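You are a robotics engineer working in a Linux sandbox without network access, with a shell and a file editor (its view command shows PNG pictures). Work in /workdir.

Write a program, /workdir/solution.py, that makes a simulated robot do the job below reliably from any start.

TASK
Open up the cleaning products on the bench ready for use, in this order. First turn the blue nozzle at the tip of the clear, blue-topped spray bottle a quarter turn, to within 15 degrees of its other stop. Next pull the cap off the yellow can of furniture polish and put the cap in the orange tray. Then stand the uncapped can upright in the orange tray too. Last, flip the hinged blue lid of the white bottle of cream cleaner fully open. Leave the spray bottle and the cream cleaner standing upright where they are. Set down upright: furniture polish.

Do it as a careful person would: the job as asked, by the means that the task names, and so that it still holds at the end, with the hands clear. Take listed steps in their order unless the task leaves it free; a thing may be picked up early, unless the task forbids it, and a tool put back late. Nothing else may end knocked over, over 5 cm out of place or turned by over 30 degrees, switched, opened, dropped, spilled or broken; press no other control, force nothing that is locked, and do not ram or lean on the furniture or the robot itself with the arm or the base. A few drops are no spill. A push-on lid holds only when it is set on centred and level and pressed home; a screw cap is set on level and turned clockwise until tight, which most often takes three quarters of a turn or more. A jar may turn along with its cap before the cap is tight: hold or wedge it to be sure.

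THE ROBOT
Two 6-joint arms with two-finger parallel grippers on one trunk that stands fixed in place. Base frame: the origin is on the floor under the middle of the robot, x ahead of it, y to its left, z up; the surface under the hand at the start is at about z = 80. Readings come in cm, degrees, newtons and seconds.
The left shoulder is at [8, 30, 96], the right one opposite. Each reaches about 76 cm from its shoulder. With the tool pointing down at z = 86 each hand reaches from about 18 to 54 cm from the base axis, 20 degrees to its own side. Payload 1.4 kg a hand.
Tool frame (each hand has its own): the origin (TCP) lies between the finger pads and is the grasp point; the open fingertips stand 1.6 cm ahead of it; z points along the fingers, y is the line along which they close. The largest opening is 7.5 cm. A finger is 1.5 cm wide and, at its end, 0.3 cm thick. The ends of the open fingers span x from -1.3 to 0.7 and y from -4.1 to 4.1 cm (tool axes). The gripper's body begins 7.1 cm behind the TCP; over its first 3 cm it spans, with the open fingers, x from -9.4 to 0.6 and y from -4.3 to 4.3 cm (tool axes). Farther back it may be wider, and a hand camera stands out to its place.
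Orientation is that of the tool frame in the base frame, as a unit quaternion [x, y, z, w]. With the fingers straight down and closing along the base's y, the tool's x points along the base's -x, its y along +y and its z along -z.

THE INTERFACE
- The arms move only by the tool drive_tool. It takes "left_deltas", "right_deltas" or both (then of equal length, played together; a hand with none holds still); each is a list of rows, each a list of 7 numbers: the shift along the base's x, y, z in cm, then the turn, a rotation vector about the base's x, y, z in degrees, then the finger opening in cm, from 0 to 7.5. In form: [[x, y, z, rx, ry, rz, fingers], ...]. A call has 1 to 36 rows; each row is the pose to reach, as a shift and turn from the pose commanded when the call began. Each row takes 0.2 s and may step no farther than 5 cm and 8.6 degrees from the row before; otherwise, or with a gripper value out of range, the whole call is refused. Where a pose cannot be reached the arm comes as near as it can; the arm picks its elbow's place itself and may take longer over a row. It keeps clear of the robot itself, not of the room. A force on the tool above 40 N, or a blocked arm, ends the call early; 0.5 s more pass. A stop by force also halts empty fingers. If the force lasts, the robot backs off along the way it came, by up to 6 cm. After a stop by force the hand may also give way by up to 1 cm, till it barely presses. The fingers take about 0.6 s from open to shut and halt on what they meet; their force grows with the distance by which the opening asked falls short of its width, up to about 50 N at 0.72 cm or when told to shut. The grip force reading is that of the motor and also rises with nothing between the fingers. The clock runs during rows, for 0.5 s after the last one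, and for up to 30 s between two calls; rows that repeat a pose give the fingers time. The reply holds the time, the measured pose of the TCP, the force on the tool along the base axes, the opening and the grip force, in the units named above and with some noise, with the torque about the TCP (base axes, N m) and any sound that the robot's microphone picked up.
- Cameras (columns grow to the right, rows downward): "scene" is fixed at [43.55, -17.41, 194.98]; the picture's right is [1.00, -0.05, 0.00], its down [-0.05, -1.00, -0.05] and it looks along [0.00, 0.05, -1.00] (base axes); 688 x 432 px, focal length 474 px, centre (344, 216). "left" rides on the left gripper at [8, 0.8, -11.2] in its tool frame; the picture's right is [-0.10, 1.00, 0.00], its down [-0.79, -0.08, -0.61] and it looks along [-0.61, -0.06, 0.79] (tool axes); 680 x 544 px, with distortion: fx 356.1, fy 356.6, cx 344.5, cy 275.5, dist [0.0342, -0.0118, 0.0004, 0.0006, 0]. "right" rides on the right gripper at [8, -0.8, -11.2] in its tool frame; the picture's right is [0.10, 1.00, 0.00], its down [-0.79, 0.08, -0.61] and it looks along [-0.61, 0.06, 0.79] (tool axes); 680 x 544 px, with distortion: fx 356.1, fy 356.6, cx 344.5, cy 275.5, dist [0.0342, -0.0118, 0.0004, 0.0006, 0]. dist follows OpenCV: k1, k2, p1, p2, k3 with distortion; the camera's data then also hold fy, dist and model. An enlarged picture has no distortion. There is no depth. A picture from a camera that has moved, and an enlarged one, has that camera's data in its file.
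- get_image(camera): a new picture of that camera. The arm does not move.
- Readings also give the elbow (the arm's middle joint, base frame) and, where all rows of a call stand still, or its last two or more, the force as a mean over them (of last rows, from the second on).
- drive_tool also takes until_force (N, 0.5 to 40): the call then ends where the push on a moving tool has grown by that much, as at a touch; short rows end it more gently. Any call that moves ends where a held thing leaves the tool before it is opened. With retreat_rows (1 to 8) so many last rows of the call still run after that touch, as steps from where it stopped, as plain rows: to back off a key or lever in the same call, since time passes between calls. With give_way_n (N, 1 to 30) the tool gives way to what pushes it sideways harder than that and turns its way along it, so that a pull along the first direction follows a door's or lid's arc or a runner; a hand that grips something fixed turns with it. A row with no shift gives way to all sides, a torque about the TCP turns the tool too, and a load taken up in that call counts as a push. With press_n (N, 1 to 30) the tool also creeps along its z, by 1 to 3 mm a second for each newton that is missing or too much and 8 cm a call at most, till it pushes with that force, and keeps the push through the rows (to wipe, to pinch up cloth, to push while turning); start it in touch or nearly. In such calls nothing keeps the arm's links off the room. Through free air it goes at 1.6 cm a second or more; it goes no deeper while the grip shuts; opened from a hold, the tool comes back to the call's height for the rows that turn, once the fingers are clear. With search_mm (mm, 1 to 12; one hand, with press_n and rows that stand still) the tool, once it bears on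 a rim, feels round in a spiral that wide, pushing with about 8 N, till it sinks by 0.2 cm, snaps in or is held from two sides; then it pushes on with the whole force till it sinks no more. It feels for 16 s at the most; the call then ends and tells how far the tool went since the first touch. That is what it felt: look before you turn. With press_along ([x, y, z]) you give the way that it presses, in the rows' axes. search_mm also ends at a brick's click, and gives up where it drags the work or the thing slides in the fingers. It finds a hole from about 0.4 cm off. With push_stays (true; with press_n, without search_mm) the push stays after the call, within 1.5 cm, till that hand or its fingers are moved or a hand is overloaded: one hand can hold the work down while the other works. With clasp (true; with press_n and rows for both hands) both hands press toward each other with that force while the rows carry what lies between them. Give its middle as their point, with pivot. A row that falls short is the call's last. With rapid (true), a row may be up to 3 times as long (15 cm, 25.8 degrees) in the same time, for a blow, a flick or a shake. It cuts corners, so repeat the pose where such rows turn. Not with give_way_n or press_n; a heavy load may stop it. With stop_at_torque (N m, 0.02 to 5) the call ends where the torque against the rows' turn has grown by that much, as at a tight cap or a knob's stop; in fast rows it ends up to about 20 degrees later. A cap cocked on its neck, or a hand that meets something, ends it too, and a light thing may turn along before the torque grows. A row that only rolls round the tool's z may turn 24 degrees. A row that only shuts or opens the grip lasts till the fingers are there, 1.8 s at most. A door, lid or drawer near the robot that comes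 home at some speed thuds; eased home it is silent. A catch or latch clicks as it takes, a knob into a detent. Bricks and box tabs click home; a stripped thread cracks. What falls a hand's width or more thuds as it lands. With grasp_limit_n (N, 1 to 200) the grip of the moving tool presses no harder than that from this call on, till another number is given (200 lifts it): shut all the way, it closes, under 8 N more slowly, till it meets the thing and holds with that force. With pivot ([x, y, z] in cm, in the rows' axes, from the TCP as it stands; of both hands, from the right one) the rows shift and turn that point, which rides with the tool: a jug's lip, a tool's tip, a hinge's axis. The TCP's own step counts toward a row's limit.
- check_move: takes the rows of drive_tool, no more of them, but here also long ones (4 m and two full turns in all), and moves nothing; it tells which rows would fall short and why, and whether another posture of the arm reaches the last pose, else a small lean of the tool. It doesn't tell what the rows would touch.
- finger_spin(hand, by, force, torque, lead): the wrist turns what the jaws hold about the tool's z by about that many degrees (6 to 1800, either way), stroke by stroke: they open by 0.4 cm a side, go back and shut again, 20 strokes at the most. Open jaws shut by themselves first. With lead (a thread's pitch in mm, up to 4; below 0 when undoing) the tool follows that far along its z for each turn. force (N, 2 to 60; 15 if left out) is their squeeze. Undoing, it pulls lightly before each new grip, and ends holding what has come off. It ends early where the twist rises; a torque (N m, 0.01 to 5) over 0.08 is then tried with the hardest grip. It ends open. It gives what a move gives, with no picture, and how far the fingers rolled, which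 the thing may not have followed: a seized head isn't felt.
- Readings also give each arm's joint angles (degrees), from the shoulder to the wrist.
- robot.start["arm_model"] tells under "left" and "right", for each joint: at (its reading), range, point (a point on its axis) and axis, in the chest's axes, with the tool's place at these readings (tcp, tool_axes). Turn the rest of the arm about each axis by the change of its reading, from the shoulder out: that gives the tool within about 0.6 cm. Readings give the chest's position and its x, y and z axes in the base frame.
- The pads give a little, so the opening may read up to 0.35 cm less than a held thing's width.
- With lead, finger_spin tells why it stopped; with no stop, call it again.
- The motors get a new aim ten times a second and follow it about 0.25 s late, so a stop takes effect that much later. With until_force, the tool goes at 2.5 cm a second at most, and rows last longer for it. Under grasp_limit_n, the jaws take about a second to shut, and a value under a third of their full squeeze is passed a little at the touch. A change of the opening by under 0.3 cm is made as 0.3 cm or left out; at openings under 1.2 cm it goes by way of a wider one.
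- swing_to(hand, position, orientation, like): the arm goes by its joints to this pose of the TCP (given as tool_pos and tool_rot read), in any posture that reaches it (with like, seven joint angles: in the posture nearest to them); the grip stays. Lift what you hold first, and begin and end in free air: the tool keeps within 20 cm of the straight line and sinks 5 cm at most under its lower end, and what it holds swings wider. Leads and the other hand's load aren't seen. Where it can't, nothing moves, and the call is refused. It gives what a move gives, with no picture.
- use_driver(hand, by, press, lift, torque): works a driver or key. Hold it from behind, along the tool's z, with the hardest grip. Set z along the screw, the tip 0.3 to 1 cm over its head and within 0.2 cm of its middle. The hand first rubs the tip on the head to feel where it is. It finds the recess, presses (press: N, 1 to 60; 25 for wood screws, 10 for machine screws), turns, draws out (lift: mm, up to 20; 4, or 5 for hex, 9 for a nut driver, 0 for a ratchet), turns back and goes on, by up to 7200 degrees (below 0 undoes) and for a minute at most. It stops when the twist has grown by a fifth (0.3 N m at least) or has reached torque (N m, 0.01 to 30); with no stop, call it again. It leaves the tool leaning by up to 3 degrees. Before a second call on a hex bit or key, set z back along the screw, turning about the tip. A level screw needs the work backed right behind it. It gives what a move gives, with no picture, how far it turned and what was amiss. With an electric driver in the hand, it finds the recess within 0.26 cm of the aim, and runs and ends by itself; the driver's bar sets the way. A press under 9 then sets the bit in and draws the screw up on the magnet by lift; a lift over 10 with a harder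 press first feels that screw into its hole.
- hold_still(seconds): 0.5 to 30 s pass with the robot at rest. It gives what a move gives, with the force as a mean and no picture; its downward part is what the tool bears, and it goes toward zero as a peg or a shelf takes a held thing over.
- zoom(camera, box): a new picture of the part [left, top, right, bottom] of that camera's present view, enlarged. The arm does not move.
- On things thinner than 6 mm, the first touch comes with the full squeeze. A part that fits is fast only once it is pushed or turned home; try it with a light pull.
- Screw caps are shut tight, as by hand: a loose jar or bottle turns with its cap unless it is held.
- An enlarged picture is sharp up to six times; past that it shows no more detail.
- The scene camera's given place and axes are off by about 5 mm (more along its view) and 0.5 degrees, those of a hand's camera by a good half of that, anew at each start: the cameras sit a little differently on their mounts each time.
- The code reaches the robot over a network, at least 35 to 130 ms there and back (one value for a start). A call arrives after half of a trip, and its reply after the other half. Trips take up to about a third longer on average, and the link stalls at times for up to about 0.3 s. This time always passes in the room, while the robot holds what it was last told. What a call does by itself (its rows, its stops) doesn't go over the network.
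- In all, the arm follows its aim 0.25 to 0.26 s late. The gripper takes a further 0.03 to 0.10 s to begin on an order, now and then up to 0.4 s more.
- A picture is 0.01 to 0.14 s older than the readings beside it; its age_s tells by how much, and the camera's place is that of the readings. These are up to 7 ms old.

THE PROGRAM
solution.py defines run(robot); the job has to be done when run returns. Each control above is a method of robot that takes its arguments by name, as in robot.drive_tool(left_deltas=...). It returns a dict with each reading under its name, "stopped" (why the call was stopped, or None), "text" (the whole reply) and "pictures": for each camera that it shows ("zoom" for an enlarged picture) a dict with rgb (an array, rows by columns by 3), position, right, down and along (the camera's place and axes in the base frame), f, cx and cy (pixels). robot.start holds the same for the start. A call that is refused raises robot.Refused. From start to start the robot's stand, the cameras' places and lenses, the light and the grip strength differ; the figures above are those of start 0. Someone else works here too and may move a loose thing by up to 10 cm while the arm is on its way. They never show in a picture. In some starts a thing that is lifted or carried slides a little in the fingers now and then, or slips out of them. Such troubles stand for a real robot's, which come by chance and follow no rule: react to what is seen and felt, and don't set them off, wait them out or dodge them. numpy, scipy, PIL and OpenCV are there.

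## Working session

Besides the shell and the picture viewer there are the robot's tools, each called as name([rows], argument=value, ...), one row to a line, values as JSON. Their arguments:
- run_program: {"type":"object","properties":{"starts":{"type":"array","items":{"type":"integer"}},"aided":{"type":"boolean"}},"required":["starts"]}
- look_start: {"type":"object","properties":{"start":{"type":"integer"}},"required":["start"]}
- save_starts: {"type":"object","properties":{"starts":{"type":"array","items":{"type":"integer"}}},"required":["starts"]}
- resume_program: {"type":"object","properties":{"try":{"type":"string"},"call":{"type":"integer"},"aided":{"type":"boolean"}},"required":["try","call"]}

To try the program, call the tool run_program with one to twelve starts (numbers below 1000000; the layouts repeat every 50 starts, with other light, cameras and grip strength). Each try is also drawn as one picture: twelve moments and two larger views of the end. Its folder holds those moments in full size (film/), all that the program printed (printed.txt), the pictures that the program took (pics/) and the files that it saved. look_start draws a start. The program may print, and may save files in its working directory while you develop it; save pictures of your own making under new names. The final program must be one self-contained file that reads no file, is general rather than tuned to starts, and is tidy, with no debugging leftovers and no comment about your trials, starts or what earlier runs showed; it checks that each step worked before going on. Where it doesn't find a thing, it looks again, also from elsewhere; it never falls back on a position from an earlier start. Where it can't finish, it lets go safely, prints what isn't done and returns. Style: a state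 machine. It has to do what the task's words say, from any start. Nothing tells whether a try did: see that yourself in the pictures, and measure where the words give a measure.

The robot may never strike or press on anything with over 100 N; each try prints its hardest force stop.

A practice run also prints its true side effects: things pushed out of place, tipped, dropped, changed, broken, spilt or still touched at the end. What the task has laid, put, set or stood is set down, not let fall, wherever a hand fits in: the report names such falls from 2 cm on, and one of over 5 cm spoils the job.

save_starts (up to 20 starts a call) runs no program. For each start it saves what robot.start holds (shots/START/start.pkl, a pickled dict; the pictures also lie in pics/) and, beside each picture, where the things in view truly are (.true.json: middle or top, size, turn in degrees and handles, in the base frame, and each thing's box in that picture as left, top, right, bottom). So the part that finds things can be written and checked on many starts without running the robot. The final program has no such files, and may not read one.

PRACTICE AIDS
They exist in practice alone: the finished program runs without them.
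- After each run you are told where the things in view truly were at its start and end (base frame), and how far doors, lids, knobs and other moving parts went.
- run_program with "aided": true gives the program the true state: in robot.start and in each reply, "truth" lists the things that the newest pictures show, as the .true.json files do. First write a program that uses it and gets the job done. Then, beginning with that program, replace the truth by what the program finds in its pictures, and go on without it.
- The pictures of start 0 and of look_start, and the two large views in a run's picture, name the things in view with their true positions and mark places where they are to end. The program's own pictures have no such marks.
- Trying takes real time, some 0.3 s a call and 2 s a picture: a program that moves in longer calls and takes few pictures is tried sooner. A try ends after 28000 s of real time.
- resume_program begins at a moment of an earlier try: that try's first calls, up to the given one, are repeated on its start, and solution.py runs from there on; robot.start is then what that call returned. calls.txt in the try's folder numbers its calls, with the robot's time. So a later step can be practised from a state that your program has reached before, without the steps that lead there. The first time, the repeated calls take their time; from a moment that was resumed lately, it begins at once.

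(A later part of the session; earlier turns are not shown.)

```bash
cd /workdir/src; cat f_job.py
```

```text
# ---------------------------------------------------------------- the work on each thing

class Nozzle:
    """Turns the spray bottle's nozzle with the right hand, while the left camera watches it."""
    AIM, GOOD, ENOUGH = 89.0, 84.0, 80.5
    OPENING = 3.0      # wider open, the lower finger would touch the trigger

    def __init__(self, bench):
        self.bench, self.spray = bench, bench.spray
        self.arm, self.watcher = bench.rig.right, bench.rig.left
        self.angle = 0.0
        self.slip = 0.0      # by how much the nozzle lagged behind the last stroke

    def done(self):
        return self.angle > self.ENOUGH

    def pose(self, pitch, skew, back=0.5, out=0.0):
        """The hand across the nozzle, so far back along the fingers and so far out beyond the tip."""
        axes = turn([0, 0, self.spray.state[5] - 90]) @ turn([0, pitch, 0]) @ tool(skew, 0, -90)
        return self.spray.place + (0.45 + out) * self.spray.axes[:, 0] - back * axes[:, 2], axes

    def watch(self):
        """Bring the left camera in front of the nozzle."""
        spray, obstacles = self.spray, self.bench.obstacles(self.watcher)

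        def pose(aside, distance, pan):
            heading = spray.state[5] + aside
            axes = tool(heading + 180 + pan, 25)
            return spray.place + turn([0, 0, heading]) @ [distance, 0, 1] - axes @ [8, 0, -11.2], axes

        options = [(-abs(aside - 12) / 15 - abs(pan) / 30, pose(aside, distance, pan))
                   for aside, distance, pan in itertools.product(range(-18, 43, 10), (30, 26, 34), (0, 15, -15, 25))]
        choice = choose(options, lambda option: self.bench.rate(self.watcher, [option], obstacles, WIDE_OPEN), 4)
        if choice is None:
            raise Trouble('there is no place to watch the nozzle from')
        self.bench.travel(self.watcher, self.watcher.solve(*choice)[0])

    def read(self):
        """Measure how far the nozzle has turned; its square shows that to within a quarter turn."""
        spray = self.spray
        self.bench.sight(self.watcher, spray)
        view = self.watcher.look(spray.place[None], 1.5)
        guesses = [np.r_[spray.state[:6], angle] for angle in range(0, 90, 15)]
        fits = [NOZZLE_ALONE.refine(view, guess, guess, [0.2, 0.2, 0.2, 0.1, 0.1, 0.5, 20]) for guess in guesses]
        angles, qualities = np.array([(state[6], quality) for state, quality, _ in fits]).T
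        if qualities.max() < NOZZLE_ALONE.enough:
            raise Trouble('the nozzle is not to be made out')
        seen = np.angle(np.exp(qualities / 0.03 + 4j * np.radians(angles)).sum(), deg=True) / 4
        self.angle += (seen - self.angle + 20) % 90 - 20
        self.slip = np.clip(spray.state[6] - self.angle, 0, 8)
        spray.state[6] = self.angle

    def plan(self):
        """The hand's skew and its first and last pitch for the next stroke.

        Jaws that meet the nozzle ahead of its flats may slip as far as those, so after a slip they grip nearer.
        """
        obstacles = self.bench.obstacles(self.arm, but=[self.spray])
        pitches, options = np.arange(-18, 55, 4), []
        for skew in (15, 22, 8):
            runs = [[self.pose(pitch, skew, *offset) for offset in ((0.5, 0), (1.5, 2), (8, 2))] for pitch in pitches]
            rates = [self.bench.rate(self.arm, poses, obstacles, self.OPENING) for poses in runs]
            for low, high in itertools.combinations(range(len(pitches)), 2):
                first, worst = pitches[high], min(rates[low:high + 1])
                ahead = max(0, (self.angle + first + 45) % 90 - 45)
                rest = self.AIM - self.angle if self.angle > self.AIM - 52 else 46
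                stroke = min(rest + min(self.slip, ahead), first - pitches[low])
                merit = min(stroke, rest + 2) / 6 + min(worst, 4)
                cost = self.slip * ahead / 50 + abs(skew - 15) / 20 + abs(first - stroke / 2 - 18) / 40
                if worst > 1.2:
                    options.append((merit - cost, skew, first, first - stroke))
        if not options:
            raise Trouble('there is no room to grip the nozzle')
        return max(options)[1:]

    def stroke(self):
        bench, arm, spray = self.bench, self.arm, self.spray
        skew, first, last = self.plan()
        arm.grip(self.OPENING, rows=1)
        bench.travel(arm, arm.solve(*self.pose((first + last) / 2, skew, 11, 1))[0])
        bench.sight(arm, spray)
        skew, first, last = self.plan()
        for back in (8, 3.8):
            arm.settle(*self.pose(first, skew, back), within=0.3)
            bench.resight(arm, spray)
        arm.settle(*self.pose(first, skew), step=1)
        if not 0.9 < arm.grip(0, grasp_limit_n=40) < 1.9:
            raise Trouble('the fingers missed the nozzle')
        for part in np.array_split(np.linspace(first, last, 16)[1:], 3):
            arm.follow([self.pose(pitch, skew) for pitch in part])
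        arm.grip(self.OPENING, rows=5)
        aside, axes = self.pose(last, skew, 0.5, 2.6)
        arm.nudge(np.cross(axes[:, 2], np.cross(aside - arm.pose()[0], axes[:, 2])), rows=3)
        arm.line(*self.pose(last, skew, 9, 2), step=1)
        spray.put(np.r_[spray.state[:6], self.angle + first - last], doubt=1.5)

    def turn(self):
        self.watch()
        self.read()
        for _ in range(5):
            if self.angle > self.GOOD:
                break
            self.stroke()
            self.read()
        if not self.done():
            raise Trouble('the nozzle does not turn')


class Polish:
    """Uncaps the can with both hands, and carries the cap and the can to the tray."""
    BODY, TOP = -7.8, 1.0      # where the can and its cap are gripped, from the cap's middle
    ROCKING = 0.25             # the torque that works the cap loose, in N m
    HANDY = (46, 0)            # where the two hands work best together
    HOVER = 7.2                # how high a load is carried over the tray's floor

    def __init__(self, bench):
        self.bench, self.rig = bench, bench.rig
        self.can, self.cap = bench.can, bench.cap

    def pose(self, thing, grasp, back):
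        """The hand so far back from a grasp, which is a height above the thing's origin and the tool's axes.

        Both lean along with the can, but not with the cap, which the jaws set right.
        """
        frame = thing.axes if thing is self.can else np.eye(3)
        axes = frame @ grasp[1]
        return thing.place + grasp[0] * frame[:, 2] - back * axes[:, 2], axes

    def rate(self, arm, thing, grasp, obstacles):
        return self.bench.rate(arm, [self.pose(thing, grasp, back) for back in (0, 5, 10, 13)], obstacles, WIDE_OPEN)

    def approach(self, arm, thing, grasp):
        arm.grip(WIDE_OPEN, rows=1)
        position, axes = self.pose(thing, grasp, 13)
        self.bench.travel(arm, arm.solve(position + 3 * UP * (position[2] < BENCH + 15), axes)[0])
        self.bench.sight(arm, thing)

    def take(self, arm, thing, grasp, force):
        """Come up to a thing, looking again on the way, and grip it."""
        for back in (9, 5):
            arm.settle(*self.pose(thing, grasp, back), within=0.3)
            self.bench.resight(arm, thing)
        arm.settle(*self.pose(thing, grasp, 0.2), within=0.2, step=1)
        arm.grip(0, grasp_limit_n=force)
        if not arm.grips():
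            raise Trouble(f'the fingers missed the {thing.name}')
        arm.note_hold(thing)

    def plan_pull(self):
        """Grasps for a level hand on the can's body and a steep one on its cap that leave both room."""
        left, right = self.rig.arms
        obstacles, options = self.bench.obstacles(right, but=[self.can, self.cap, left]), []
        for arm, usual, pitch, height, rise in ((right, 55, 3, self.BODY, 0), (left, -55, 45, self.TOP, 9)):
            options.append([])
            for swing in range(-70, 61, 10):
                grasp = height, tool(usual + swing, pitch)
                rate = min(self.rate(arm, self.can, grasp, obstacles),
                           1.5 + arm.solve(*self.pose(self.can, (height + rise, grasp[1]), 0))[1] / 8)
                if rate > 0.8:
                    postures = [arm.solve(*self.pose(self.can, grasp, back))[0] for back in (0, 5)]
                    spheres = np.vstack([arm.spheres(joints, 6.5) for joints in postures])
                    options[-1].append((min(rate, 4) / 4 - abs(swing) / 120, spheres, grasp))
        pairs = [(hold[0] + pull[0] + min(room, 2.5), hold[2], pull[2])
                 for hold, pull in itertools.product(*options) if (room := gap(hold[1], pull[1])) > 1]
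        if not pairs:
            raise Cramped('there is no room for both hands at the can')
        return max(pairs, key=lambda pair: pair[0])[1:]

    def uncap(self):
        (puller, holder), can = self.rig.arms, self.can
        top = self.cap if self.bench.loose else can
        hold, pull = self.plan_pull()
        self.approach(puller, top, pull)
        self.approach(holder, can, hold)
        self.take(holder, can, hold, 200)
        can.put(can.state, doubt=0.6)
        self.bench.sight(puller, top)
        self.take(puller, top, pull, 40)
        position, axes = puller.pose()
        top_joints, body_joints, lift, press = puller.motors(), holder.motors(), puller.flex(UP), holder.flex(-UP)
        rock = puller.flex(np.zeros(3), self.ROCKING * np.cross(axes[:, 1], UP))
        apart = position[2] - holder.pose()[0][2]
        for force in range(4, 16):
            self.rig.drive({puller: [top_joints + lift * force + rock * (-1) ** force] * 2,
                            holder: [body_joints + press * min(force - 1, 6)] * 2})
            if puller.pose()[0][2] - holder.pose()[0][2] > apart + 1.5:
                break
        else:
            raise Trouble('the cap does not come off')
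        if not puller.grips():
            raise Trouble('the fingers slipped off the cap')
        if top is can:
            self.bench.part_can()
        puller.held, holder.held, can.anchor = self.cap, can, None
        puller.line(position + 6 * UP, axes)
        holder.exert(-0.5 * UP, 3)

    def pick_up(self, thing, spots, liking):
        """The arm that holds the can or the cap; if none does, one takes it that can bring it to these spots."""
        for arm in self.rig.arms:
            if arm.held is thing:
                return arm
        if thing is self.can:
            grasps = [(self.BODY, tool(yaw, 3)) for yaw in range(0, 360, 10)]
        else:
            grasps = [(0.5, tool(yaw, pitch)) for yaw in range(0, 360, 10) for pitch in (45, 60, 75, 88)]
        obstacles, options = {arm: self.bench.obstacles(arm, but=[thing]) for arm in self.rig.arms if not arm.held}, []
        for arm, grasp in itertools.product(obstacles, grasps):
            position, axes = self.pose(thing, grasp, 0)
            askew = abs(axes[:, 1] @ thing.axes[:, 2]) + abs(axes[2, 1])
            if askew < 0.35 and axes[2, 2] < 0:
                hold = axes.T @ (thing.place - position), axes.T @ thing.axes
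                merit = min(self.rate(arm, thing, grasp, obstacles[arm]), 3) - 3 * askew
                options.append((merit, arm, grasp, hold, axes))
        tried = set()
        for merit, arm, grasp, hold, axes in sorted(options, key=lambda option: -option[0]):
            kind = arm, *hold[1][:, 2].round(1)
            if merit > 0.2 and kind not in tried and self.plan_landing(arm, thing, hold, axes, spots, liking):
                self.approach(arm, thing, grasp)
                self.take(arm, thing, grasp, 200 if thing is self.can else 40)
                arm.held, thing.anchor = thing, None
                return arm
            tried.add(kind)
        hindered = self.can not in self.bench.resting() or np.linalg.norm((self.can.place - thing.place)[:2]) < 16
        raise (Cramped if thing is self.cap and hindered else Trouble)(f'no hand can take the {thing.name} there')

    def landing(self, thing, hold, axes, spot, heading, lift=0.0, back=0.0):
        """The hand's pose for resting its load on a spot: the can upright, the cap on an end or on its side."""
        axis = axes @ hold[1][:, 2]
        on_side = thing is self.cap and abs(axis[2]) < 0.7
        wanted = axis * [1, 1, 0] if on_side else UP if thing is self.can else UP * axis[2]
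        axes = turn(tilt(axis, wanted)) @ axes
        axes = turn([0, 0, heading - bearing(axes[:, 2] - axes[:, 0])]) @ axes
        origin = spot + ((CAN_RADIUS if on_side else thing.height) + lift) * UP
        return origin - axes @ hold[0] - back * axes[:, 2], axes

    def tray_spots(self, thing):
        """Spots of the tray's floor and how well each is liked; the cap leaves the near ones to the can."""
        spots = self.bench.tray_spots()
        return spots, np.linalg.norm(spots[:, :2] - self.can.place[:2], axis=1) * (0.15 if thing is self.cap else -0.1)

    def plan_landing(self, arm, thing, hold, axes, spots, liking):
        """The best of these spots and the hand's heading there."""
        obstacles = self.bench.obstacles(arm, but=[thing])
        others = np.vstack([other.spheres() for other in self.bench.resting(but=[thing])])
        rooms = np.minimum(spots[:, 3], (cdist(spots[:, :2], others[:, :2]) - others[:, 3]).min(1)) - CAN_RADIUS
        bonuses = np.where(rooms > 0.6, np.minimum(rooms, 1.5) * 2 + liking, -np.inf)
        present = bearing(axes[:, 2] - axes[:, 0])
        headings = [heading for heading in present + np.arange(-210, 211, 15) if abs(heading) < 110]
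        options = [(bonuses[k] - abs(heading - present) / 100, (spots[k, :3], heading))
                   for k in np.argsort(-bonuses)[:40] if rooms[k] > 0.6 for heading in headings]

        def rate(option):
            poses = [self.landing(thing, hold, axes, *option, lift, back)
                     for lift, back in ((0, 0), (self.HOVER, 0), (0.5, 4), (1, 9))]
            return self.bench.rate(arm, poses, obstacles, WIDE_OPEN) + 0.5

        return choose(options, rate, 2.5)

    def sinkage(self, arm):
        """How far the can is below its supposed place, by where its yellow ends."""
        can, drops = self.can, np.arange(-1, 8, 0.1)
        view = arm.look(can.shape.points(can.state), 2)
        facing = bearing((view.origin - can.place) @ can.axes)
        edge = WALL_RIM if self.bench.loose else CAP_RIM
        rim = turn([[0, 0, facing + aside] for aside in range(-50, 51, 4)]) @ edge
        yellow = view.sample('yellow', (rim - drops[:, None, None] * UP) @ can.axes.T + can.place)
        return drops[np.argmax(yellow.mean(1) > 0.4)]

    def check_hold(self, arm):
        """Make sure that the load is still there, and see how it sits in the fingers by now."""
        thing = arm.held
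        if not arm.grips():
            raise Trouble(f'the {thing.name} has slipped from the fingers')
        thing.state = arm.carried()
        if thing is self.can and (sinkage := self.sinkage(arm)) > 0.5:
            thing.state[:3] -= sinkage * thing.axes[:, 2]
        with contextlib.suppress(Trouble):
            self.bench.sight(arm, thing, 1.0, 1.5)
        arm.note_hold(thing)

    def precarious(self, arm):
        """Whether the can has slid down so far that it is held near its top."""
        return arm.held is self.can and -arm.hold[0] @ arm.hold[1][:, 2] > self.BODY + 2

    def clearance(self, arm):
        """How high the load is above the bench."""
        thing = arm.held
        thing.state = arm.carried()
        return thing.shape.points(thing.state)[:, 2].min() - BENCH - 0.6 * (thing is self.can and thing.stands)

    def hoist(self, arm):
        """Lift the load high enough to pass over the tray's rim, and see that it has come along."""
        position, axes = arm.pose()
        rise = self.HOVER - self.clearance(arm)
        if rise > self.HOVER - 1:
            arm.exert(0.9 * arm.held.weight * UP, 3)
        if rise > 1:
            arm.settle(position + (rise + 0.4) * UP, axes, within=0.8, step=1)
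            self.check_hold(arm)

    def set_down(self, arm, spots, liking):
        """Bring the load over the best of these spots, lower it until it comes to rest, and let go."""
        thing = arm.held
        choice = self.plan_landing(arm, thing, arm.hold, arm.pose()[1], spots, liking)
        if choice is None:
            raise BadHold(f'the {arm.side} hand has no room to set the {thing.name} down')

        def pose(lift):
            return self.landing(thing, arm.hold, arm.pose()[1], *choice, lift)

        def height():
            return arm.pose()[0][2] - pose(0)[0][2]

        if np.linalg.norm(arm.pose()[0] - pose(height())[0]) > 1.5:
            self.hoist(arm)
            self.bench.travel(arm, arm.solve(*pose(self.HOVER), arm.joints())[0], wanted=1.5)
            arm.settle(*pose(self.HOVER), within=0.4, step=1)
            self.check_hold(arm)
        if height() > 2:
            arm.settle(*pose(1.5), within=0.4, step=1)
            self.check_hold(arm)
        arm.line(*pose(min(height(), 1.0)), step=1)
        stalls = 0
        for _ in range(12):
            before = height()
            arm.line(*pose(before - 0.6), step=0.3)
            stalls = stalls + 1 if before - height() < 0.2 else 0
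            if stalls == 2:
                break
        if stalls < 2 or height() > 1.6:
            raise Trouble(f'the {thing.name} does not come to rest on its spot')
        self.release(arm)

    def release(self, arm):
        arm.exert(-0.5 * UP, 3)
        arm.held.state = arm.carried()
        self.withdraw(arm)

    @staticmethod
    def withdraw(arm):
        arm.held = None
        arm.grip(WIDE_OPEN, rows=5)
        position, axes = arm.pose()
        arm.line(position - 9 * axes[:, 2] + UP, step=1)

    def write_off(self, arm):
        """Draw a hand clear of a load that has slipped from it, and that may stand right below."""
        thing = arm.held
        thing.state, thing.lost = thing.stances[0][0] + np.r_[arm.carried()[:2], np.zeros(5)], True
        self.withdraw(arm)

    def carry(self, thing, spots, liking):
        """Move the can or the cap to the best of these spots, and see that it stays as it was set."""
        arm = self.pick_up(thing, spots, liking)
        self.check_hold(arm)
        if not self.precarious(arm):
            self.hoist(arm)
        if self.precarious(arm):
            raise BadHold('the can has slid down in the fingers')
        self.set_down(arm, spots, liking)
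        self.bench.sight(arm, thing, 1.0, 1.5)

    def stow(self, thing):
        self.carry(thing, *self.tray_spots(thing))

    def make_room(self):
        """Stand the can away from its cap if that lies loose, and where both hands reach it well."""
        spots = self.bench.bench_spots()
        liking = -0.2 * np.linalg.norm(spots[:, :2] - self.HANDY, axis=1)
        if not self.bench.capped():
            liking += np.minimum(np.linalg.norm(spots[:, :2] - self.cap.place[:2], axis=1), 18)
        self.carry(self.can, spots, liking)

    def put_back(self, arm):
        """Rid a hand of its load on the nearest free spot, which is right below it if possible."""
        self.check_hold(arm)
        if self.clearance(arm) < 0.5:
            return self.release(arm)
        spots, below = np.vstack([self.bench.tray_spots(), self.bench.bench_spots()]), arm.held.place[:2]
        distances = np.linalg.norm(spots[:, :2] - below, axis=1)
        if distances.min() < 2:
            spots[distances.argmin(), :2] = below
        self.set_down(arm, spots, -np.linalg.norm(spots[:, :2] - below, axis=1))


class Lid:
    """Prises the cream cleaner's lid out of its catch, then pushes it over to its stop with the fingertips."""
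    AJAR, GOOD, ENOUGH = 16.0, 149.7, 145.0
    ANGLES = (0, 12, 25, 50, 75, 100, 125, 150)

    def __init__(self, bench):
        self.bench, self.cream, self.arm = bench, bench.cream, bench.rig.right
        self.angles = None      # those worth trying, once the lid has been touched

    def done(self):
        return self.cream.state is not None and self.cream.state[6] > self.ENOUGH

    def across(self, skew, pitch, back=0.0, angle=0.0):
        """The hand slantwise across lip and hinge, or so far back from there, with the lid at this angle."""
        frame, swing = turn([0, 0, self.cream.state[5]]), turn([0, angle, 0])
        axes = frame @ swing @ tool(-skew, pitch)
        return self.cream.place + frame @ (LID_HINGE + swing @ (LID_GRIP - LID_HINGE)) - back * axes[:, 2], axes

    def facing(self, x, z, pitch):
        """The hand with its shut fingertips at this point of the lid's plane of swing."""
        axes = tool(self.cream.state[5], pitch, -90)
        return self.cream.place + turn([0, 0, self.cream.state[5]]) @ [x, 0, z] - 1.6 * axes[:, 2], axes

    def inside(self, angle, back=0.0):
        """The hand with its fingertips in the lid as it stands at this angle."""
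        x, _, z = LID_HINGE + turn([0, angle, 0]) @ [-np.interp(angle, (10, 60), (3.6, 2.6)), 0, -0.5]
        return self.facing(x - back, z, np.interp(angle, (30, 80), (0, 30)))

    def plan(self):
        """The hand's skew and pitch for prising, and how far it can take the lid."""
        obstacles = self.bench.obstacles(self.arm, but=[self.cream])

        def rate(option):
            skew, pitch, end = option
            poses = [self.across(0.7 * skew, pitch, 11)]
            poses += [self.across(skew, pitch, back, angle) for back, angle in ((5, 0), (0, 0), (0, end), (5, end))]
            return self.bench.rate(self.arm, poses, obstacles, WIDE_OPEN)

        options = [(abs(skew) / 5 + end / 8, (skew, pitch, end))
                   for skew, pitch, end in itertools.product((55, 50, 45, 40, -50, -45, -40), (6, 12, 0), (32, 24))]
        choice = choose(options, rate, 4)
        if choice is None:
            raise Trouble('there is no room to grip the lid')
        return choice

    def prise(self):
        """Roll the lid about its hinge in a grip; a pull on the lip alone would lift the bottle."""
        bench, arm, cream = self.bench, self.arm, self.cream
        skew, pitch, end = self.plan()
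        arm.grip(WIDE_OPEN, rows=1)
        bench.travel(arm, arm.solve(*self.across(0.7 * skew, pitch, 11))[0])
        bench.sight(arm, cream, angles=self.angles)
        skew, pitch, end = self.plan()
        for share, back in ((0.85, 8), (1, 5)):
            arm.settle(*self.across(share * skew, pitch, back), within=0.3)
            bench.resight(arm, cream, self.angles)
        start = max(cream.state[6], 0)
        if start > self.AJAR:
            return
        arm.settle(*self.across(skew, pitch, 0, start), step=1)
        self.angles = self.ANGLES
        if not 3.6 < arm.grip(0, grasp_limit_n=25) < 4.9:
            raise Trouble('the fingers missed the lid')
        arm.follow([self.across(skew, pitch, 0, angle) for angle in np.linspace(start, end, 17)[1:]])
        arm.grip(WIDE_OPEN, rows=5)
        arm.line(*self.across(skew, pitch, 5, end), step=1)
        cream.put(np.r_[cream.state[:6], end], doubt=0.6)

    def look(self):
        """Measure the lid's angle from in front."""
        self.arm.settle(*self.facing(-6, 3.5, 10), within=0.4)
        self.bench.sight(self.arm, self.cream, 1.0, 1.2, self.ANGLES)
        return self.cream.state[6]

    def push(self, start, end):
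        arm = self.arm
        arm.settle(*self.inside(start, back=3), within=0.25)
        self.bench.resight(arm, self.cream, [self.cream.state[6]])
        arm.settle(*self.inside(start, back=1.5), step=0.7)
        arm.line(*self.inside(start), step=0.5)
        arm.follow([self.inside(angle) for angle in np.arange(start + 5, end + 1, 5)])
        arm.follow([self.inside(angle) for angle in np.arange(end - 8, 95, -8)])
        arm.line(*self.inside(95, back=4), step=1)

    def flip(self):
        bench, arm = self.bench, self.arm
        if self.cream.state[6] < self.AJAR:
            self.prise()
        bench.travel(arm, arm.solve(*self.facing(-13, 1, 16))[0])
        arm.grip(0.0)
        bench.sight(arm, self.cream, angles=self.ANGLES)
        angle = self.look()
        for end in (167, 173, 179):
            if not self.AJAR < angle < self.GOOD:
                break
            self.push(min(0.8 * angle, 70), end)
            angle = self.look()
        if not self.done():
            raise Trouble(f'the lid stands at {angle:.0f} degrees')
```

```bash
cd /workdir/src; cat g_main.py; cat d_arm.py
```

```text
# ---------------------------------------------------------------- the state machine

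class State(enum.Enum):
    PREPARE = 'clear the view'
    SURVEY = 'look the bench over'
    NOZZLE = "turn the spray bottle's nozzle"
    UNCAP = 'pull the cap off the can'
    STOW_CAP = 'put the cap in the tray'
    STOW_CAN = 'stand the can upright in the tray'
    LID = "flip the cream cleaner's lid open"
    MAKE_ROOM = 'move the can out of the way'
    UNLOAD = 'empty the hands'
    RECOVER = 'let go and draw back'
    GIVE_UP = 'leave off safely'
    END = 'end'


class Job:
    """Each state has a method that returns the next state.

    Every step is followed by SURVEY, which checks what is done and picks the first step that is not.
    Trouble in any state leads to its remedy, which is RECOVER unless another is listed.
    """
    CARRYING = State.STOW_CAP, State.STOW_CAN
    REMEDIES = {Cramped: State.MAKE_ROOM, BadHold: State.UNLOAD}
    TRIES = {State.NOZZLE: 5, State.UNCAP: 6, State.STOW_CAP: 8, State.STOW_CAN: 10, State.LID: 6,
             State.MAKE_ROOM: 3, State.UNLOAD: 8, State.RECOVER: 25}

    def __init__(self, robot):
        self.rig = Rig(robot)
        self.bench = Bench(self.rig)
        self.nozzle, self.polish, self.lid = Nozzle(self.bench), Polish(self.bench), Lid(self.bench)
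        self.visits = collections.Counter()
        self.snags = Trouble, robot.Refused, np.linalg.LinAlgError, QhullError, cv2.error

    def undone(self):
        """The steps that are left, in their order, each with the things that it needs."""
        bench = self.bench
        steps = [(State.NOZZLE, self.nozzle.done(), [bench.spray]),
                 (State.UNCAP, not bench.capped(), [bench.can, bench.tray]),
                 (State.STOW_CAP, bench.in_tray(bench.cap), [bench.cap, bench.tray]),
                 (State.STOW_CAN, bench.in_tray(bench.can) and bench.can.stands, [bench.can, bench.tray]),
                 (State.LID, self.lid.done(), [bench.cream])]
        return {state: things for state, done, things in steps if not done}

    def prepare(self):
        for arm, side in zip(self.rig.arms, (1, -1)):
            arm.line(np.array([28.0, 33 * side, 102]), tool(0, 65), 3)
            self.bench.park(arm)
            arm.align_camera()
        return State.SURVEY

    def survey(self):
        bench, loads = self.bench, [arm.held for arm in self.rig.arms if arm.held]
        self.clear()
        unseen = bench.scan([thing for thing in bench.things if thing not in loads])
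        if not loads:
            bench.seek([thing for thing in unseen if thing.lost or thing not in bench.loose])
        state, needed = next(iter(self.undone().items()), (State.END, []))
        lost = [thing for thing in needed if thing.lost and thing not in loads]
        if loads and (lost or state not in self.CARRYING or self.visits[state] == self.TRIES[state] - 2):
            return State.UNLOAD
        for thing in lost:
            print(f'The {thing.name} is not to be found.')
        return State.GIVE_UP if lost else state

    def turn_nozzle(self):
        self.nozzle.turn()
        return State.SURVEY

    def uncap(self):
        self.polish.uncap()
        return State.SURVEY

    def stow_cap(self):
        self.polish.stow(self.bench.cap)
        return State.SURVEY

    def stow_can(self):
        self.polish.stow(self.bench.can)
        return State.SURVEY

    def flip_lid(self):
        self.lid.flip()
        return State.SURVEY

    def make_room(self):
        self.polish.make_room()
        return State.SURVEY

    def recover(self):
        for arm in self.rig.arms:
            if arm.held and not arm.grips():
                self.polish.write_off(arm)
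            elif not arm.held:
                self.let_go(arm)
        return State.SURVEY

    def unload(self):
        for arm in self.rig.arms:
            if arm.held:
                self.polish.put_back(arm)
                self.bench.park(arm)
        return State.SURVEY

    def give_up(self):
        for action in (self.recover, self.unload, self.recover, self.unload, self.clear):
            with contextlib.suppress(*self.snags):
                action()
        for arm in self.rig.arms:
            if arm.held:
                print(f'The {arm.side} hand found no safe place for the {arm.held.name}.')
        return State.END

    def clear(self):
        """Park the empty hands."""
        for arm in self.rig.arms:
            if not arm.held:
                self.bench.park(arm)

    def let_go(self, arm):
        """Stop pushing, free the fingers and back them away from whatever they are near."""
        if gap(arm.spheres(arm.joints()), self.bench.obstacles(arm)) > 3:
            return
        arm.exert(np.zeros(3), 3)
        width = arm.reading('gripper_width')
        if arm.opening == 0 and width > 0.5:
            arm.grip(min(width + 2, WIDE_OPEN), rows=5)
        position, axes = arm.pose()
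        with contextlib.suppress(Trouble):
            arm.line(position - 8 * axes[:, 2] + 0.5 * UP, step=1)

    def run(self):
        actions = {State.PREPARE: self.prepare, State.SURVEY: self.survey, State.NOZZLE: self.turn_nozzle,
                   State.UNCAP: self.uncap, State.STOW_CAP: self.stow_cap, State.STOW_CAN: self.stow_can,
                   State.LID: self.flip_lid, State.MAKE_ROOM: self.make_room, State.UNLOAD: self.unload,
                   State.RECOVER: self.recover, State.GIVE_UP: self.give_up}
        state = State.PREPARE
        while state is not State.END:
            if self.visits[state] == self.TRIES.get(state):
                state = State.GIVE_UP
            self.visits[state] += 1
            try:
                state = actions[state]()
            except self.snags as trouble:
                print(f'Could not {state.value}: {trouble}.')
                state = self.REMEDIES.get(type(trouble), State.RECOVER)
        for state in self.undone():
            print(f'Not done: {state.value}.')


def run(robot):
    Job(robot).run()


# ---------------------------------------------------------------- the arms

PALM_BULK = np.vstack([beads((x, -3.1, -8.6, 1.5), (x, 3.1, -8.6, 1.5)) for x in (-8, -5.6, -3.2, -0.8)]
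                      + [beads((-4.45, 0, -11.5, 3.3), (-4.45, 0, -19, 3.3), (-9, 0, -16.5, 3.6)),
                         beads((0, 0, -11.5, 1.3), (6, 0, -12, 1.3), (8.3, 0, -12, 2.3))])
FINGER_BULK = np.vstack([beads((tip, 0.25, 1.35, 0.25), (waist, 0.4, -1.8, 0.4), (root, 1.1, -6.6, 1.1))
                         for tip, waist, root in ((0.45, 0.3, -0.4), (0, -1.4, -4.4), (-0.4, -3.2, -8.4))])
FINGER_SOLID = np.vstack([block((0.85, -0.7), (-0.15, 0.5), [1.8]), block((0.85, -9.4), (-0.15, 2.3), [-7.1])])
PALM_SOLID = np.vstack([block((0.6, -9.4), (-4.3, 4.3), (-7.1, -10)), block((-1.5, -12), (-3, 3), [-22])])
WIDE_OPEN = 7.5


class Arm:
    """One arm, steered in the base frame as the scene camera sees it."""
    DRAG = np.array([0.16, 0.45, 0.42, 0.34, 0.24, 0.2])     # how far friction holds each joint back
    NIMBLE = np.array([0.3, 0.1, 0.15, 1, 1, 0.01])          # each joint's part in a small correction
    STIFFNESS = np.array([80.0, 80, 80, 10, 10, 10])         # N m per radian
    PLAY = np.array([0.15, 0.15, 0.15, 0.6, 0.6, 0.6])       # what joint offsets leave unexplained

    def __init__(self, rig, side):
        self.rig, self.side = rig, side
        start = rig.robot.start
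        self.model, self.chest = start['arm_model'][side], np.array(start['chest position'])
        self.nominal = self.chain = Chain(self.model, self.chest)
        self.offset = np.zeros(6)      # true minus read joint angles
        self.shift = np.zeros(2)       # where the scene camera has the robot's base
        self.mount = np.zeros(3)       # the camera's error of place, in its own axes
        self.rub = np.zeros(6)         # the way each joint last moved
        self.sightings = {}
        self.opening = WIDE_OPEN
        self.held = None               # the thing it carries
        self.hold = None               # that thing's origin and axes, in the tool frame
        self.command = self.motors()
        self.lens = View(start['pictures'][side]), self.read_pose()

    def reading(self, name):
        return self.rig.readings[f'{self.side}_{name}']

    def read_pose(self):
        return np.array(self.reading('tool_pos')), Rotation.from_quat(self.reading('tool_rot')).as_matrix()

    def motors(self):
        return self.nominal.solve(*self.read_pose(), np.array(self.reading('joint angles'))[self.chain.used])[0]

    def joints(self):
        return self.motors() + self.offset

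    def pose(self):
        return self.chain.pose(self.joints())

    def solve(self, position, axes, guess=None):
        """Joint angles for a pose and their margin to the limits, below zero if out of reach."""
        joints, miss = self.chain.solve(position, axes, np.array([0.0, 20, 90, 0, 90, 0]) if guess is None else guess)
        return joints, self.chain.margin(joints - self.offset) if miss < 0.1 else -1 - miss

    def spheres(self, joints, opening=None):
        """The room that the arm takes: as it is, or else empty and with this opening."""
        position, axes, points, _ = self.chain.links(joints)
        finger = FINGER_BULK + [0, (self.reading('gripper_width') if opening is None else opening) / 2, 0, 0]
        load = [moved(self.held.bulk, *self.hold)] if self.held and opening is None else []
        hand = np.vstack([PALM_BULK, finger, finger * [1, -1, 1, 1]] + load)
        return np.vstack([moved(hand, position, axes), beads(*np.c_[points[2:5], [4, 3.6, 3.6]])])

    def grips(self):
        """Whether the jaws are shut on something as wide as the can."""
        return self.opening == 0 and 4.6 < self.reading('gripper_width') < 6.4

    def note_hold(self, thing):
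        position, axes = self.pose()
        self.hold = axes.T @ (thing.place - position), axes.T @ thing.axes

    def carried(self):
        """The state of what the hand carries."""
        position, axes = self.pose()
        return np.r_[position + axes @ self.hold[0], tilt(UP, axes @ self.hold[1][:, 2]), 0]

    def solids(self):
        """The two fingers and the palm as convex solids."""
        position, axes = self.pose()
        finger = FINGER_SOLID + [0, self.reading('gripper_width') / 2, 0]
        return [solid @ axes.T + position for solid in (finger, finger * [1, -1, 1], PALM_SOLID)]

    def flex(self, force, torque=(0, 0, 0)):
        """How far the command has to lead the joints for the tool to exert a force, and a torque in N m."""
        slope = self.chain.jacobian(self.joints())
        return np.degrees((np.degrees(slope[:3].T @ force) / 100 + slope[3:].T @ torque) / self.STIFFNESS)

    def burden(self):
        """For each joint, from -1 to 1, which way a heavy load pulls it."""
        return np.clip(self.flex(-self.held.weight * UP) / 0.15, -1, 1) if self.held else np.zeros(6)

    def lead(self, path, allowance=1.0):
        """Commands that take the joints along a path, allowing for their present load and for friction.

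        Under a heavy load they end by leaving friction to bear part of it, since a command that stays
        far ahead of the arm counts as a blockage.
        """
        now, burden = self.joints(), self.burden()
        drag = self.DRAG * np.where(np.abs(burden) > 0.5, 1.45, allowance)
        ahead, commands = self.command - now, []
        for joints in path:
            rub = np.clip(self.rub + (joints - now) / 0.15, -1, 1)
            ahead = ahead + drag * (rub - self.rub)
            self.rub, now = rub, joints
            commands.append(joints + ahead)
        if burden.any():
            rub, self.rub = self.rub, np.where(np.abs(burden) > 0.5, burden, self.rub)
            commands += [commands[-1]] * 2 + [commands[-1] + drag * (self.rub - rub)]
        return commands

    def halted(self):
        """The command that a stop leaves, from which a loaded arm has sagged."""
        weight = self.held.weight if self.held and self.grips() else 0
        self.rub = self.burden() * (weight > 0)
        return self.motors() + self.flex(0.65 * weight * UP)

    def trace(self, poses):
        """Joint angles along these poses, from where the arm is."""
        path = [self.joints()]
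        for position, axes in poses:
            joints, margin = self.solve(position, axes, path[-1])
            if margin < 0:
                raise Trouble(f'the {self.side} arm does not reach that far')
            path.append(joints)
        return path[1:]

    def follow(self, poses, **options):
        self.rig.drive({self: self.lead(self.trace(poses))}, **options)

    def line(self, position, axes=None, step=2.0, **options):
        """Go straight to a pose, so many cm a row."""
        start, start_axes = self.pose()
        swing = np.zeros(3) if axes is None else turn_of(axes @ start_axes.T)
        rows = 1 + int(max(np.linalg.norm(position - start) / step, np.linalg.norm(swing) / (2.5 * step)))
        self.follow([(start + (position - start) * t, turn(swing * t) @ start_axes)
                     for t in np.arange(1, rows + 1) / rows], **options)

    def nudge(self, shift, rows=1):
        """Shift the hand a little, mostly with the wrist, whose friction does least to throw it off."""
        joints = self.joints()
        slope = self.chain.jacobian(joints)[:3] * self.NIMBLE
        change = self.NIMBLE * (slope.T @ np.linalg.solve(slope @ slope.T + 4e-4 * np.eye(3), shift))
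        self.rig.drive({self: self.lead(np.linspace(joints, joints + change, rows + 1)[1:], allowance=0.6)})

    def settle(self, position, axes, within=0.15, step=2.0):
        """Go to a pose through free air and work off what friction leaves."""
        self.line(position, axes, step)
        for _ in range(5):
            miss = position - self.pose()[0]
            if np.linalg.norm(miss) < within:
                return
            self.nudge(miss)
        if np.linalg.norm(position - self.pose()[0]) > within + 0.6:
            raise Trouble(f'the {self.side} hand does not get to its place')

    def exert(self, force, rows=1):
        """Stay in place against what the hand touches, and push with just this force."""
        self.rub = np.zeros(6)
        self.rig.drive({self: np.linspace(self.command, self.motors() + self.flex(force), rows + 1)[1:]})

    def grip(self, opening, rows=3, **options):
        """Move the fingers alone; returns the opening they come to."""
        self.opening = opening
        self.rig.drive({self: [self.command] * rows}, **options)
        return self.reading('gripper_width')

    def zoom(self, box=(0, 0, 680, 544)):
        view = self.rig.picture(self.side, list(box))
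        view.screens = self.rig.left.solids() + self.rig.right.solids()
        view.origin = view.origin + self.mount @ view.axes
        return view.carry(self.read_pose(), self.pose())

    def camera(self):
        """The hand camera's present place, as a view."""
        lens, pose = self.lens
        self.lens = lens.carry(pose, self.pose()), self.pose()
        return lens

    def look(self, points, spare):
        """An enlarged picture of these points."""
        return self.zoom(self.camera().box(points, spare))

    def align_camera(self):
        """Correct the camera's place by where it shows the open fingertips."""
        view = self.zoom([215, 130, 475, 338])
        position, axes = self.pose()
        tips = np.array([[0.55, -3.92, 1.55], [0.55, 3.92, 1.55]]) @ axes.T + position
        brightness, seen = view.rgb.max(2), []
        for column, row in view.pixel(tips).astype(int):
            corner = np.maximum([column - 70, row - 70], 0)
            window = brightness[corner[1]:corner[1] + 170, corner[0]:corner[0] + 140]
            dark = patches(window < (np.median(window[:20]) + np.percentile(window, 8)) / 2, 100)
            if not dark:
                return
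            seen.append(corner + dark[0][dark[0][:, 1] <= dark[0][:, 1].min() + 6].mean(0))
        fit = least_squares(lambda shift: (view.pixel(tips - shift @ view.axes) - seen).ravel(), np.zeros(3))
        if np.abs(fit.x).max() < 1.5 and np.abs(fit.fun).max() < 7:
            self.mount = self.mount + fit.x

    def calibrate(self, thing, state, covariance):
        """Fit joint offsets and base shift to all sightings so far; returns this one as they now place it."""
        known = np.r_[self.offset, self.shift]
        slope = np.c_[self.chain.jacobian(self.joints(), state[:3]), np.eye(6, 2)]
        error = slope @ known - (state[:6] - thing.anchor[:6])
        self.sightings.setdefault(thing.anchor, []).append((slope, error, covariance[:6, :6] + np.diag(self.PLAY ** 2)))
        information, pull = np.diag(np.r_[np.full(6, 2.5), 1.3, 1.3] ** -2), np.zeros(8)
        for anchor, group in self.sightings.items():
            slopes, errors, covariances = zip(*group)
            noise = np.kron(np.ones((len(group),) * 2), np.diag(np.square(anchor[6:]))) + block_diag(*covariances)
            weighted = np.linalg.solve(noise, np.vstack(slopes)).T
            information += weighted @ np.vstack(slopes)
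            pull += weighted @ np.hstack(errors)
        fitted = np.linalg.solve(information, pull)
        self.offset, self.shift = fitted[:6], fitted[6:]
        self.chain = Chain(self.model, self.chest + [*self.shift, 0])
        return state + np.r_[slope @ (fitted - known), 0]


class Rig:
    """The robot: its latest readings, its two arms and its cameras."""

    def __init__(self, robot):
        self.robot, self.readings = robot, robot.start
        self.gains = {camera: colour_gains(picture['rgb']) for camera, picture in robot.start['pictures'].items()}
        self.left, self.right = Arm(self, 'left'), Arm(self, 'right')
        self.arms = self.left, self.right

    def picture(self, camera, box=None):
        reply = self.robot.get_image(camera=camera) if box is None else self.robot.zoom(camera=camera, box=box)
        if 'left_tool_pos' in reply:
            self.readings = reply
        return View(reply['pictures'][camera if box is None else 'zoom'], self.gains[camera])

    def overhead(self, box=None):
        return self.picture('scene', box)

    def drive(self, commands, **options):
        """Play lists of joint commands, one row each, split further where a step would be too long."""
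        arms = list(commands)
        rows = [np.array([arm.command for arm in arms])]
        for goal in np.stack([commands[arm] for arm in arms], 1):
            pairs = [(arm.nominal.pose(a), arm.nominal.pose(b)) for arm, a, b in zip(arms, rows[-1], goal)]
            size = max(max(np.linalg.norm(a[0] - b[0]) / 4.2, np.linalg.norm(turn_of(a[1] @ b[1].T)) / 7.2)
                       for a, b in pairs)
            rows += list(np.linspace(rows[-1], goal, 2 + int(size))[1:])
        for first in range(1, len(rows), 36):
            batch, deltas = np.array(rows[first:first + 36]), {}
            for k, arm in enumerate(arms):
                start, start_axes = arm.nominal.pose(arm.command)
                deltas[f'{arm.side}_deltas'] = [
                    np.r_[position - start, turn_of(axes @ start_axes.T), arm.opening].tolist()
                    for position, axes in map(arm.nominal.pose, batch[:, k])]
            self.readings = self.robot.drive_tool(**deltas, **options)
            stopped = self.readings['stopped']
            for k, arm in enumerate(arms):
                arm.command = arm.halted() if stopped else batch[-1, k]
            if stopped:
                raise Trouble(f'a move was stopped: {stopped}')
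```

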